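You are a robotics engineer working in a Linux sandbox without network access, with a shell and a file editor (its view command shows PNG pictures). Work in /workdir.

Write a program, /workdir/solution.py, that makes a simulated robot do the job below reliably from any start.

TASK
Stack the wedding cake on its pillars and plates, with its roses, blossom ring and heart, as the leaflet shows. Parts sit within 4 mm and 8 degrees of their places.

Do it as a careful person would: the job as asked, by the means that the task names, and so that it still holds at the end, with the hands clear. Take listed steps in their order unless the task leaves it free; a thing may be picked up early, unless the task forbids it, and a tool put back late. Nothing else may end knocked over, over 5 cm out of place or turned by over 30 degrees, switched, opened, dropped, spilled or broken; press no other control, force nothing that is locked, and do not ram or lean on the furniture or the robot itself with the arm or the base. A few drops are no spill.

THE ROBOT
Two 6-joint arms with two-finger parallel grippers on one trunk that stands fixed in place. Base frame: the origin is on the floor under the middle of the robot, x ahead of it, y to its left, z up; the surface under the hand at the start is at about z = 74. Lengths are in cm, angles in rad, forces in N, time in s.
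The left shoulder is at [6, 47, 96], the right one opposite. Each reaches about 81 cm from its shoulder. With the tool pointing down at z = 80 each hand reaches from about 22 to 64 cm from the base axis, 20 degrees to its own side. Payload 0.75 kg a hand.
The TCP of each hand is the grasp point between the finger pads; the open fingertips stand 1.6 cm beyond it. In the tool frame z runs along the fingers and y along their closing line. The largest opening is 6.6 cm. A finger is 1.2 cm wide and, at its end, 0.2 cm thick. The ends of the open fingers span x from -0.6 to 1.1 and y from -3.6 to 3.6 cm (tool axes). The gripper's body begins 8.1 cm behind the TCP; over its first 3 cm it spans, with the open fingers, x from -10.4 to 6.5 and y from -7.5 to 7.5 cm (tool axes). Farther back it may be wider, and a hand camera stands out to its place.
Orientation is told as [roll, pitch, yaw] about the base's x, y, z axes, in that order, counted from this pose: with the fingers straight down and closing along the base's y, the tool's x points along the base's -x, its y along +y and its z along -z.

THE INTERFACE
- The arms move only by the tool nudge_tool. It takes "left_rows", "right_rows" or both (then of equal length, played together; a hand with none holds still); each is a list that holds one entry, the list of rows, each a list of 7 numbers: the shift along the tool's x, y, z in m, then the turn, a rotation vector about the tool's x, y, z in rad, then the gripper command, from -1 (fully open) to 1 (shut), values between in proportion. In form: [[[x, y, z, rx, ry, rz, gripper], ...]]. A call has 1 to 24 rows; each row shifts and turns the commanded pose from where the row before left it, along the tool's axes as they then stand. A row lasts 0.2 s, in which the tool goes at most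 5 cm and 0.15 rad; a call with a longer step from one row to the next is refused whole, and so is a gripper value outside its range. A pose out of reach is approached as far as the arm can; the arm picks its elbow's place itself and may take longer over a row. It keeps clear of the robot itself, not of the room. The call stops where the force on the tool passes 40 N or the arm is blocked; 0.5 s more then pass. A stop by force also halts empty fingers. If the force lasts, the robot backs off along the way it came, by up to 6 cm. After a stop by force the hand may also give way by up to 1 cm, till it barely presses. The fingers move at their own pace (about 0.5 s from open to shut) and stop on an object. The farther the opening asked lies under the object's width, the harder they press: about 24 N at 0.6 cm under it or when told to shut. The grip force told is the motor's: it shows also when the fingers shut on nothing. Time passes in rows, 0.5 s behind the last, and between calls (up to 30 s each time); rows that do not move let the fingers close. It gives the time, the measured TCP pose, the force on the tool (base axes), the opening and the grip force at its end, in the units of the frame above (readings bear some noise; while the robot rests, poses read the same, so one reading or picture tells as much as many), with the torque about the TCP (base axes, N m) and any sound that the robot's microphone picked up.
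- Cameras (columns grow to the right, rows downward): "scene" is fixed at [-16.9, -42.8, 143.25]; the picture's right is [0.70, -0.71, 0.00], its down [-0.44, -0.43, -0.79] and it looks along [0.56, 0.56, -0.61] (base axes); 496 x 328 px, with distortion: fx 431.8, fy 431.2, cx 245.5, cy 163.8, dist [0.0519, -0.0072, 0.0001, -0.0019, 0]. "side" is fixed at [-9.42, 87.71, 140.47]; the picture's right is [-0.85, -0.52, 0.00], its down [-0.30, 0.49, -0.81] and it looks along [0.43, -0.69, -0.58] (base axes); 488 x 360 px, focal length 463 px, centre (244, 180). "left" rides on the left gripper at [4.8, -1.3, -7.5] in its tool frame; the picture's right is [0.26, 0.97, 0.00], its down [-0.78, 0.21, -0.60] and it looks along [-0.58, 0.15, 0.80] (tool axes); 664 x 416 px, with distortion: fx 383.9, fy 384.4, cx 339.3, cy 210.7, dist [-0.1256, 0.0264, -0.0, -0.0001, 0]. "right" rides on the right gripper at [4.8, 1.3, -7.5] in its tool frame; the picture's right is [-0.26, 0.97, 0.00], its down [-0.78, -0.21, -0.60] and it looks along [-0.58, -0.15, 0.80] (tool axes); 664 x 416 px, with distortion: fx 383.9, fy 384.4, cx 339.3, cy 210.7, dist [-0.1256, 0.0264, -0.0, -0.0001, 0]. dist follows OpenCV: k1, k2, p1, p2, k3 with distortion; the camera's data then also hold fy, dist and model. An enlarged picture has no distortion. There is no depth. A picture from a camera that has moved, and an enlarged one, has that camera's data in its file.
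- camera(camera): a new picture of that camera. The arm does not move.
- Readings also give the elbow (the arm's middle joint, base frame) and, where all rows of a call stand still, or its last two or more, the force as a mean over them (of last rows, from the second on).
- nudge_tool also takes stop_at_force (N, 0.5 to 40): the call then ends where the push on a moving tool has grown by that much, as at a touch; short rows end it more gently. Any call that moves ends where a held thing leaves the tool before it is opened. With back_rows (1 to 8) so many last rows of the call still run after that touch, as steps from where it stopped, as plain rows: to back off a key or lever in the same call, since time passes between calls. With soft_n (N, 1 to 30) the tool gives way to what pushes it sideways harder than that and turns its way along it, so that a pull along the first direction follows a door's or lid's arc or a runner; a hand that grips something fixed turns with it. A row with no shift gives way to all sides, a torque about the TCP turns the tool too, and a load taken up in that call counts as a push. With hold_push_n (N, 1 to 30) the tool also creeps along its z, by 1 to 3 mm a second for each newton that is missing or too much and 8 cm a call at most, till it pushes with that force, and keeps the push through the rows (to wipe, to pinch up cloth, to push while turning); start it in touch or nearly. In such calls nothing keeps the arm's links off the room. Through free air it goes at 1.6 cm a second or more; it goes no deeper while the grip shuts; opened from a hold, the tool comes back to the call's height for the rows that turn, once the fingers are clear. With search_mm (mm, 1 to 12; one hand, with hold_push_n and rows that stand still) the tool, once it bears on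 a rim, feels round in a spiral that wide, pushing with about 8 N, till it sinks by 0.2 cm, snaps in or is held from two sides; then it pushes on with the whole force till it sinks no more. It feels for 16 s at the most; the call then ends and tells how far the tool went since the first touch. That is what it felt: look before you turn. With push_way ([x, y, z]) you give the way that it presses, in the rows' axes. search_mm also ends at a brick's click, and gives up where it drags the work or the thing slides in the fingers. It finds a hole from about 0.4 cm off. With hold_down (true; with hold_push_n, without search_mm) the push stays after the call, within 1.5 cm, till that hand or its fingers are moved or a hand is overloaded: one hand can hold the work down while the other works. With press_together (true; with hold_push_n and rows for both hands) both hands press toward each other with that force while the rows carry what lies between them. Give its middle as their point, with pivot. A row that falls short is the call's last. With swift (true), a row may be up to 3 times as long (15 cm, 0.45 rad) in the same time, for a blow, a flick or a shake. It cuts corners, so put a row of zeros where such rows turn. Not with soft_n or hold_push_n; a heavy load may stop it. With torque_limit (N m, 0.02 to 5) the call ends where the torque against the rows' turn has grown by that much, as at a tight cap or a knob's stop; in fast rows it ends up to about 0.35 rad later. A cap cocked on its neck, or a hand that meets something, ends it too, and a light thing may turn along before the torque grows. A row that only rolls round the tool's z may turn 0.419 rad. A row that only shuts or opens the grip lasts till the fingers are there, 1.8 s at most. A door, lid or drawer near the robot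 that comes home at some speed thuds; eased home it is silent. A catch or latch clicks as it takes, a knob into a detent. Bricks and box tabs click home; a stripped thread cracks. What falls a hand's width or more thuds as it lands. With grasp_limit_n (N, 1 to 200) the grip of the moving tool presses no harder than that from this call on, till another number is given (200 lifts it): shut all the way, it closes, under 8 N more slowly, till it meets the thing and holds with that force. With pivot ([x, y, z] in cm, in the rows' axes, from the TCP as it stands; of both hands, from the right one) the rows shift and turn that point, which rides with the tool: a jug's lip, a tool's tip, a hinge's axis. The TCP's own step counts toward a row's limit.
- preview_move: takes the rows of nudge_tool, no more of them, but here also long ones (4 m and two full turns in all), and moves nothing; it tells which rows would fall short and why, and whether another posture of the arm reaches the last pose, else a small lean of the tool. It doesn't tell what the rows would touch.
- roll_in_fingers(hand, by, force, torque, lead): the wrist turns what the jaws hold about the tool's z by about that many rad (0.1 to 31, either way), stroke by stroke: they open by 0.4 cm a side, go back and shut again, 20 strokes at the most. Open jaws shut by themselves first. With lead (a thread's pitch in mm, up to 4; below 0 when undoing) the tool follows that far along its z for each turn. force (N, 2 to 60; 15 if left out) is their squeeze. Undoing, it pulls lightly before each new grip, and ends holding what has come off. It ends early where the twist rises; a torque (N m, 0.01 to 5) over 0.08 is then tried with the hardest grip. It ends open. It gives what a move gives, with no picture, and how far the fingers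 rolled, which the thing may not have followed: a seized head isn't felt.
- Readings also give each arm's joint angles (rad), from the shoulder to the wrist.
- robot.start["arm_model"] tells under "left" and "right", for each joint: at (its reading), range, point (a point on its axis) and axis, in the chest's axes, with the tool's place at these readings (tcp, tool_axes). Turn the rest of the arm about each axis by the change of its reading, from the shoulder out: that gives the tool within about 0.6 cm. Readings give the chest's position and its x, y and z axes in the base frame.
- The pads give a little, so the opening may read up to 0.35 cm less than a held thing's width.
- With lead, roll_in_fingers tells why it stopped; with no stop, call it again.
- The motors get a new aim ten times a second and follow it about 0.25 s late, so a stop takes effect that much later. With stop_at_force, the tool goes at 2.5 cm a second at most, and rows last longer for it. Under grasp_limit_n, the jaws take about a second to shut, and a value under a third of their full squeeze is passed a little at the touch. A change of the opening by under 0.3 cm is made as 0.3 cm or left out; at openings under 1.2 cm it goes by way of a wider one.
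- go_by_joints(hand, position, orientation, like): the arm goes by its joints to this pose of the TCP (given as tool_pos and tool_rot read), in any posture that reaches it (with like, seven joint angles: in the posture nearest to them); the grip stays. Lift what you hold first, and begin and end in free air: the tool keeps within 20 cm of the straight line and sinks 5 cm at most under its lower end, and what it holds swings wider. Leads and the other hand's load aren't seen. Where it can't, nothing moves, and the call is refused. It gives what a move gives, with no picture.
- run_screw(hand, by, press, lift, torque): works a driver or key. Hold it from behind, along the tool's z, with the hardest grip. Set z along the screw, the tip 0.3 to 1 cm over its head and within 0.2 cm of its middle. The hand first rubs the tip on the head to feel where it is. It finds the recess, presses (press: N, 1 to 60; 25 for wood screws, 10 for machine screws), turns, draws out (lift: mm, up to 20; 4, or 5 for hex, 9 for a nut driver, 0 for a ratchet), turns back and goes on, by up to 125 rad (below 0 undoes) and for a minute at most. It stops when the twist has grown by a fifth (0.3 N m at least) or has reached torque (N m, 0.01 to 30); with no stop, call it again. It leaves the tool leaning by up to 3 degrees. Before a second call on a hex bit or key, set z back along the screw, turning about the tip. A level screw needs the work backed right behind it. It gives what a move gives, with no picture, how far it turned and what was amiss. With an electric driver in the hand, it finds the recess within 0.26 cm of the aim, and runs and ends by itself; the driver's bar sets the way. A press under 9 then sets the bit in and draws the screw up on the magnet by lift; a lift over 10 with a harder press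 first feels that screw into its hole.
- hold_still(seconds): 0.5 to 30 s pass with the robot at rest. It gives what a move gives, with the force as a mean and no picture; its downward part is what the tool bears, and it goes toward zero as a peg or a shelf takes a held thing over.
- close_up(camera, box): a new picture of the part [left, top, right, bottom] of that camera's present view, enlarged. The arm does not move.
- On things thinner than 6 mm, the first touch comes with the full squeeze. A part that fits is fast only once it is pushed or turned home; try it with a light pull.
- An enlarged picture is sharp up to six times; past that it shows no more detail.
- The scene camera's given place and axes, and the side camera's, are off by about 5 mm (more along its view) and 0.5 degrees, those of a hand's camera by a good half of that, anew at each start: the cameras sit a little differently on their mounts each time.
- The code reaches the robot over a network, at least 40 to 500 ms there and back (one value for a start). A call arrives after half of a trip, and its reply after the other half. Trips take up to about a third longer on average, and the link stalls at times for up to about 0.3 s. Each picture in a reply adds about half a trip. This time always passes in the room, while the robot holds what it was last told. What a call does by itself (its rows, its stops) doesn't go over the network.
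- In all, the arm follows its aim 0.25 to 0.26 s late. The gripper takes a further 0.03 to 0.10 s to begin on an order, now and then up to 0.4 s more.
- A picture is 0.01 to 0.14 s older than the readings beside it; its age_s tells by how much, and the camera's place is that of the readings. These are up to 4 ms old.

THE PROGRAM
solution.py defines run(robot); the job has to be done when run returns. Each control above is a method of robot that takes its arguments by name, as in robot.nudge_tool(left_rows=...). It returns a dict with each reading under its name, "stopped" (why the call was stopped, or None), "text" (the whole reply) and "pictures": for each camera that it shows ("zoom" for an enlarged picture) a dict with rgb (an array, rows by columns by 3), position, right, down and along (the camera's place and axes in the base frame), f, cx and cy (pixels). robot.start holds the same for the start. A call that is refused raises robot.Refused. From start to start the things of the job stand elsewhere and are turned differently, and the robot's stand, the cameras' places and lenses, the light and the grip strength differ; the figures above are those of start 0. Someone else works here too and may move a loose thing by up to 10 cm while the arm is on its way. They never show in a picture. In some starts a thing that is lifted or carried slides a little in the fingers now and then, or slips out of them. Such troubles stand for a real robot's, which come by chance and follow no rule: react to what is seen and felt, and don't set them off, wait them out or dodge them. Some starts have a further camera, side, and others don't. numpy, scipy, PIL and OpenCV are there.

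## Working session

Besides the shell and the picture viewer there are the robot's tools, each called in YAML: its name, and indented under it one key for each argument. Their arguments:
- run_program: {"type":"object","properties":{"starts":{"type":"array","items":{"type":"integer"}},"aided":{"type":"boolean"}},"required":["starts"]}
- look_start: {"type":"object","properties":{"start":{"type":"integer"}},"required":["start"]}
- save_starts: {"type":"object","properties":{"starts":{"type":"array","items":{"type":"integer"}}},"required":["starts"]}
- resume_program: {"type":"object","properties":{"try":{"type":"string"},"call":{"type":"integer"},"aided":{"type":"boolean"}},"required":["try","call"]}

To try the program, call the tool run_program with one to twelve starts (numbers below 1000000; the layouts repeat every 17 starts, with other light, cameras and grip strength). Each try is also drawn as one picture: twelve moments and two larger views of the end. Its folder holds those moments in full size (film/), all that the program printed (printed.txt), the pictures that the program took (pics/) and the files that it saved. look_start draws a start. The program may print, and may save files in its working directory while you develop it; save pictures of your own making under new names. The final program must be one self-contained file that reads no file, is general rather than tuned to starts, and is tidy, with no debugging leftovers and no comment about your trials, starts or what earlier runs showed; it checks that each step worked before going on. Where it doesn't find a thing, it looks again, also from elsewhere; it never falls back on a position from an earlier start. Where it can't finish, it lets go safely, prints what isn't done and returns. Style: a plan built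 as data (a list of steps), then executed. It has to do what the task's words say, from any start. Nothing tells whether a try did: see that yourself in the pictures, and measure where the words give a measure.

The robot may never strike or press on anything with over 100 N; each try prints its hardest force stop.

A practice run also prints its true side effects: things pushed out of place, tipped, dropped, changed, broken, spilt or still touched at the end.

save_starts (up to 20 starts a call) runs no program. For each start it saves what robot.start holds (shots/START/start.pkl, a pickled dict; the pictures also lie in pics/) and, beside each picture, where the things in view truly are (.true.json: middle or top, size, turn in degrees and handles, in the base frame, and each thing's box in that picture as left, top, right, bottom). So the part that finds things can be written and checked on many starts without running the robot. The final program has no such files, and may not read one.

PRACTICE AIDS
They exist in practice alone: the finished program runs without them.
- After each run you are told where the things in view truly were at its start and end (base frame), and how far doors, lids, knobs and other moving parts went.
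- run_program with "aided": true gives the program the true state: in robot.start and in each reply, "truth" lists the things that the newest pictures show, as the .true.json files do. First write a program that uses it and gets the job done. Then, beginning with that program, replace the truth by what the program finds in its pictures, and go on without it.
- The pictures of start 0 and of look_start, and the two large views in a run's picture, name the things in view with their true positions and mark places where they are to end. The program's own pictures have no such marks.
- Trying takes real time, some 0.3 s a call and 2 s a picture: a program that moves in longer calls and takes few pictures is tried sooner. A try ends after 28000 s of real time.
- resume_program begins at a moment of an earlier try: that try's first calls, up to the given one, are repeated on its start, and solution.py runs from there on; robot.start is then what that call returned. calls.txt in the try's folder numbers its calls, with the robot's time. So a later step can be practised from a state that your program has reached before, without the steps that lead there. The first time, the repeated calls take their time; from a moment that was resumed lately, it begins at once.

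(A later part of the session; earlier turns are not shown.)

View /workdir/runs/027_start80/film.png

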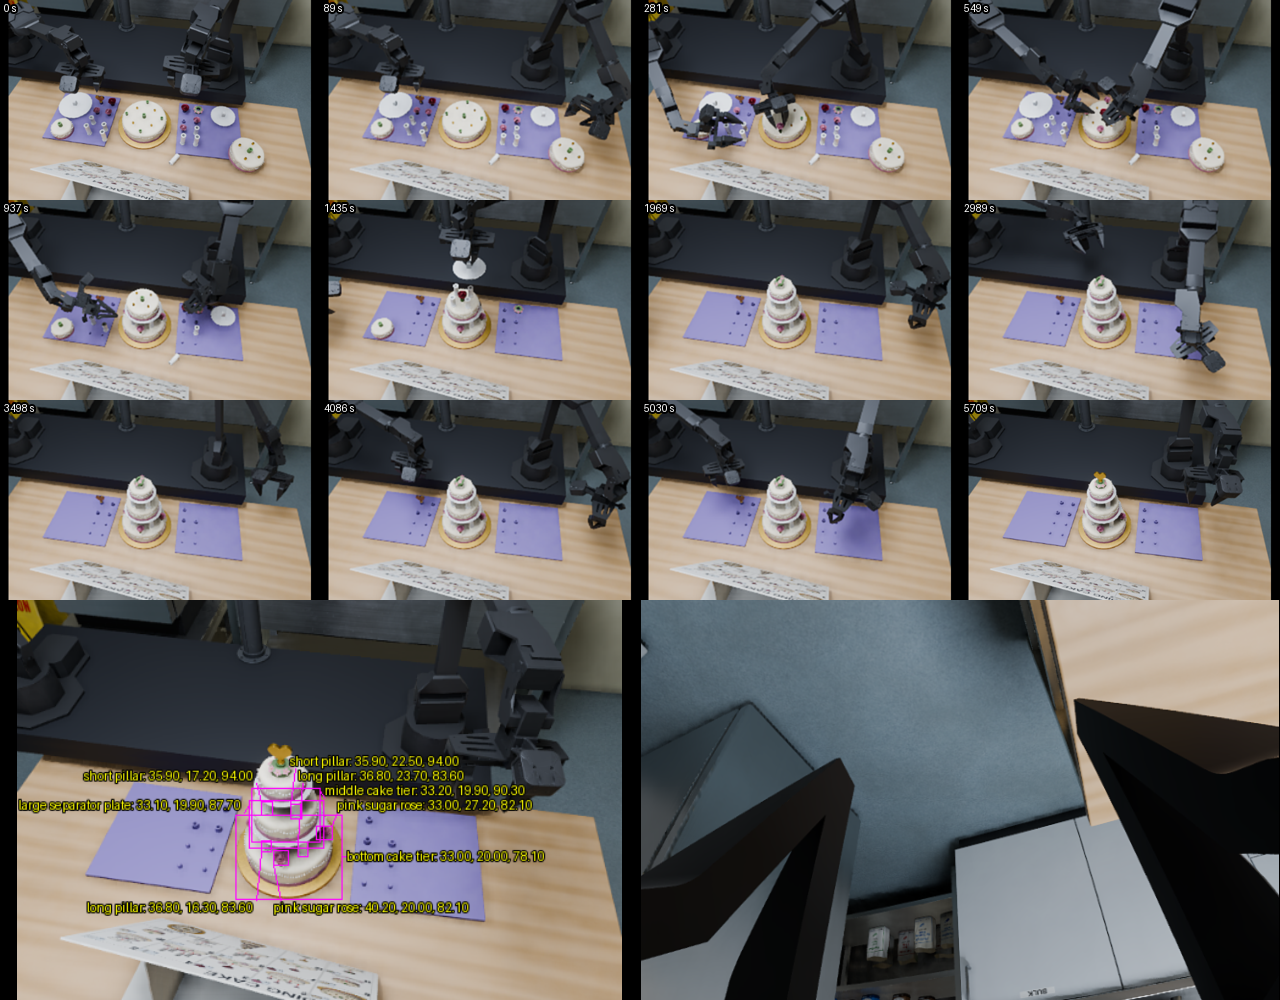

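```bash
cd /workdir && awk '$1>=687 && $1<=790' runs/027_start80/notes.txt | cut -c1-190; awk '$1>=2185' runs/027_start80/notes.txt | cut -c1-190 | head -50; cat t39.py; python t39.py runs/027_start80 700 750
```

```text
687    fit#124 2 sma 0.63/4 top 0.64/27 moved [ 0.46 -0.72 -2.48 -0.65  0.42  0.81] slack [-3.31  1.87 -2.12 -0.02  0.21 -0.02]
687   CHECK True 0.63 [ 0.18  0.34 -0.57 -1.06 -0.19  1.08]
687 PICK ring left [21.69 41.7  74.84] lean 2 tilt 15 up spot 0 gap 1.6
690    fit#125 1 rin 0.92/10 moved [ 0.55 -0.57 -0.23 -0.06  0.05  0.16] slack [-0.03  0.03  1.31  0.01  0.   -0.  ]
691      glide [-0.34  3.41 -1.97  0.16  0.53  0.14]
693      settle 3 [ 0.57 -0.33  0.66]
694      glide [-0.19  0.19 -1.02 -0.2   0.13  0.1 ]
695   shut 3.86
696      glide [ 2.01 -0.28  1.31  0.15 -0.35  0.06]
708    fit#126 3 bot 0.62/3 sma 0.40/3 top 0.69/26 rin 0.68/18 moved [-0.76  0.38  1.86 -0.73 -0.    0.09] slack [-3.35  4.17  2.19 -0.43 -0.62 -0.04]
708    fit#127 3 bot 0.61/3 sma 0.38/3 top 0.68/26 rin 0.70/24 moved [-0.23 -0.02  0.8   0.48  0.78  0.65] slack [-2.45  4.32  2.59 -0.39 -0.43 -0.09]
708   regain 0.70 slid [-0.86  0.08  1.87] [ 1.81 -1.01  1.66]
711      settle 3 [ 0.74  0.44 -0.68]
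713    fit#128 3 bot 0.60/5 lar 0.47/3 sma 0.34/4 top 0.61/31 rin 0.78/16 moved [-0.03  0.42  0.22 -1.58  0.37 -0.43] slack [-2.75  4.59  2.54 -0.39 -0.51 -0.09]
713    observe 0.78 [-0.49  0.41 23.75 -0.18  1.56 -0.  ]
714      glide [ 0.09  0.36 -0.61  0.29  0.08  0.24]
716    fit#129 2 bot 0.65/4 sma 0.41/4 top 0.34/13 rin 0.19/3 moved [-0.48  0.91 -1.96 -1.    2.53 -0.18] slack [-2.52  3.23  1.   -0.3  -0.58 -0.09]
716    fit#130 2 bot 0.63/4 sma 0.49/4 top 0.29/19 rin 0.24/4 moved [-2.22  1.89  2.86  1.31 -0.48  0.53] slack [-2.55  2.99 -0.26 -0.36 -0.62 -0.09]
716    fit#131 2 bot 0.63/4 sma 0.48/4 top 0.43/11 rin 0.66/7 moved [-0.56  0.28  0.42 -0.69 -0.96 -0.56] slack [-1.98  2.6   0.21 -0.28 -0.5  -0.08]
716   regain 0.66 slid [ 2.54 -0.25 -2.11] [ -1.36 -32.11  -1.05]
716    observe 0.19 [-0.83 -1.34 10.49 -2.83  2.59  0.  ]
717      glide [-0.48  1.33 -4.55  0.53  0.34  0.14]
719    fit#132 2 bot 0.63/4 sma 0.56/4 top 0.31/19 rin 0.31/3 moved [-0.99  0.79  0.49  1.03 -0.91  0.27] slack [-2.53  2.72 -1.26 -0.34 -0.66 -0.08]
719    observe 0.31 [-2.11 -1.26  2.97 -2.55  1.    0.  ]
721      glide [-1.04 -0.16  3.99 -0.66 -0.51  0.31]
723    fit#133 2 bot 0.63/4 sma 0.61/6 top 0.29/19 moved [ 0.73 -0.52  0.22 -0.11  0.12  0.07] slack [-2.64  2.14 -2.14 -0.28 -0.77 -0.09]
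723 TROUBLE a part (ring) is not where it should be [ 33.13  19.84 100.52]  ['execute', 'advance', 'check']
728 ON CAKE
747    fit#134 6 bot 0.39/64 lar 0.66/26 mid 0.38/23 sma 0.57/32 top 0.31/104 moved [ 0.18  0.2  -0.03  0.44  0.22  0.04] slack [-2.36  1.03 -3.15  0.01 -0.56 -0.07]
768    fit#135 7 bot 0.41/241 lar 0.60/48 mid 0.55/51 lef 0.69/57 rig 0.53/82 sma 0.73/12 top 0.23/21 moved [ 0.18  0.2  -0.03  0.44  0.22  0.04] slack [-1.53  0.28 -0.74 -0.14 -0.54  0.19]
784 EVERYWHERE
2185 ON CAKE
2203    fit#178 6 bot 0.40/68 lar 0.64/26 mid 0.31/22 sma 0.56/31 top 0.26/105 moved [ 0.63  0.17 -0.24  0.31  0.42 -0.02] slack [ 0.02  0.29 -1.34 -0.02  0.23  0.02]
2203 FOUND [('heart', array([24.96, -1.6 , 74.94]), 0), ('ring', array([ 33.16,  19.72, 101.66]), 39)] missing []
2203 PICK ring left [ 33.16  19.72 101.66] lean 39 tilt 15  spot 0 gap 1.6
2207    fit#179 1 rin 0.61/4 moved [ 0.71 -0.32  0.19  0.24  0.04  0.17] slack [-0.04  0.02 -1.1  -0.03 -0.    0.  ]
2208      glide [-1.08  0.64 -0.08 -0.37  0.37  0.33]
2210      settle 3 [ 0.82  0.83 -0.83]
2211      glide [ 0.46 -0.37  0.92 -0.05 -0.    0.11]
2212   shut 3.86
2213      glide [-0.41 -1.27  2.49 -0.07 -0.02 -0.17]
2222    fit#180 3 sma 0.53/7 top 0.59/34 rin 0.69/22 moved [-0.86  0.17  0.9   0.34 -2.59  1.34] slack [-1.97  1.31  0.71 -0.22  0.27 -0.04]
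2222    fit#181 3 sma 0.59/7 top 0.59/34 rin 0.70/22 moved [-0.03 -0.04  0.06  0.44 -0.01  0.56] slack [-1.87  1.74  0.68  0.06  0.22 -0.04]
2222   regain 0.70 slid [-0.61  0.16  0.89] [ 1.02 -2.63  2.82]
2224      settle 2 [ 0.41 -0.36 -0.69]
2226    fit#182 3 sma 0.54/7 top 0.59/31 rin 0.70/22 moved [-0.    0.29  0.09 -1.68  0.5   0.36] slack [-1.89  1.47  0.83  0.1   0.24 -0.04]
2226    observe 0.70 [ 0.6  -0.11 23.5   1.87 -0.03  0.  ]
2227      glide [-0.08  0.42  0.74  0.01 -0.19  0.02]
2229    fit#183 2 sma 0.47/3 top 0.38/11 rin 0.57/4 moved [ 0.39  0.07 -0.29  1.97 -1.01 -0.29] slack [-1.99  1.82 -0.51  0.1   0.22 -0.04]
2229    observe 0.57 [ 0.69  0.48  9.15 -0.36  0.27  0.  ]
2230      glide [-0.35  0.55  0.35 -0.22 -0.13  0.04]
2232    fit#184 2 sma 0.56/3 top 0.57/16 rin 0.40/4 moved [ 0.45  0.06 -0.83 -0.47 -0.53  0.09] slack [-1.74  2.   -1.14  0.14  0.23 -0.04]
2232    fit#185 2 sma 0.56/3 top 0.58/16 rin 0.43/4 moved [ 0.53 -0.1  -1.36 -0.9   0.09  0.56] slack [-1.81  1.95 -1.42  0.14  0.24 -0.04]
2232    fit#186 2 sma 0.56/3 top 0.57/16 moved [ 0.44  0.03 -1.34  0.1   4.84  0.09] slack [-1.76  1.95 -1.51  0.14  0.24 -0.04]
2232   regain 0.50 slid [ 1.32 -0.13  0.08] [ 1.33 -5.1  -0.18]
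2232    observe 0.40 [ 1.31  0.07  0.3   0.04 -0.29 -0.  ]
2234      glide [-0.59 -0.86  4.4  -0.45 -0.26  0.07]
2236    fit#187 2 sma 0.57/3 top 0.61/20 rin 0.45/5 moved [-1.09 -0.54  0.33 -0.59 -0.36 -0.43] slack [-1.43  1.37 -2.11  0.18  0.28 -0.03]
2236   CHECK True 0.47 [ 0.91 -0.56  0.56 -0.59 -0.59  0.  ]
2236 PICK heart left [24.96 -1.6  74.94] lean 0 tilt 15  spot 0 gap 1.6
2240    fit#188 1 hea 0.52/9 moved [ 0.91 -3.82 -0.01 -0.36  0.05 -0.25] slack [-0.05  0.22  0.08  0.04 -0.    0.  ]
2241      glide [ 3.06 -4.17  1.43 -0.92 -0.14  0.17]
2243      settle 3 [ 0.26  0.73 -0.62]
2244      glide [ 0.55 -0.06  0.27 -0.16 -0.06  0.09]
2245   shut 0.49
2246      glide [-0.42 -0.3   2.67 -0.23  0.02 -0.12]
2255    fit#189 3 sma 0.54/3 top 0.62/29 hea 0.73/34 moved [ 1.65 -0.1  -2.72 -0.5   0.28 -0.17] slack [-2.34  1.38 -1.97  0.18 -0.09  0.01]
2255    fit#190 3 sma 0.59/3 top 0.62/30 hea 0.73/34 moved [ 0.05 -0.01 -0.2  -0.03 -0.11 -0.  ] slack [-2.53  1.62 -2.07  0.24 -0.1  -0.  ]
2255   regain 0.73 slid [ 1.61 -0.37 -2.89] [-0.52  0.18 -0.18]
2259      settle 4 [ 0.66  0.   -0.69]
2261    fit#191 3 sma 0.60/4 top 0.64/29 hea 0.70/35 moved [ 0.12 -0.05 -0.15  0.03  0.32 -0.04] slack [-2.85  1.52 -1.79  0.26 -0.14  0.01]
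2261    observe 0.70 [ 0.23  0.03 16.58  0.48  0.06  0.12]
2262      glide [ 0.44 -0.33 -1.2   0.06  0.01  0.05]
2264    fit#192 2 sma 0.63/5 top 0.50/16 hea 0.67/15 moved [-0.99  0.36  0.77 -0.28 -1.09  0.02] slack [-2.87  1.63 -2.07  0.26 -0.05  0.03]
2264    observe 0.67 [ 0.27 -0.9   0.58 -0.68 -0.15  0.14]
2266      glide [-0.34 -0.58  3.51 -0.06 -0.48 -0.01]
2268    fit#193 2 sma 0.69/6 top 0.52/17 hea 0.66/16 moved [-0.2  -0.24 -1.16 -1.2  -0.24 -0.25] slack [-2.59  0.97 -2.89  0.3  -0.06 -0.01]
2268   CHECK True 0.67 [-0.09 -0.77 -0.33 -1.6  -0.32 -0.07]
from dl import *
path=sys.argv[1];L=load(path)[0];ks=[k for k in range(int(sys.argv[2]),int(sys.argv[3])) if L[k][0]=='close_up'];print(ks)
ims=[cv2.putText(cv2.resize(np.array(Image.open(picfile(path,L,k)).convert('RGB')),None,fx=0.55,fy=0.55,interpolation=cv2.INTER_AREA),str(k),(4,18),0,0.6,(255,0,0),2) for k in ks]
grid(ims[:16],cols=4)
[701, 706, 707, 711, 712, 714, 715, 717, 718, 721, 722, 729, 732, 735, 737, 740, 746]
```

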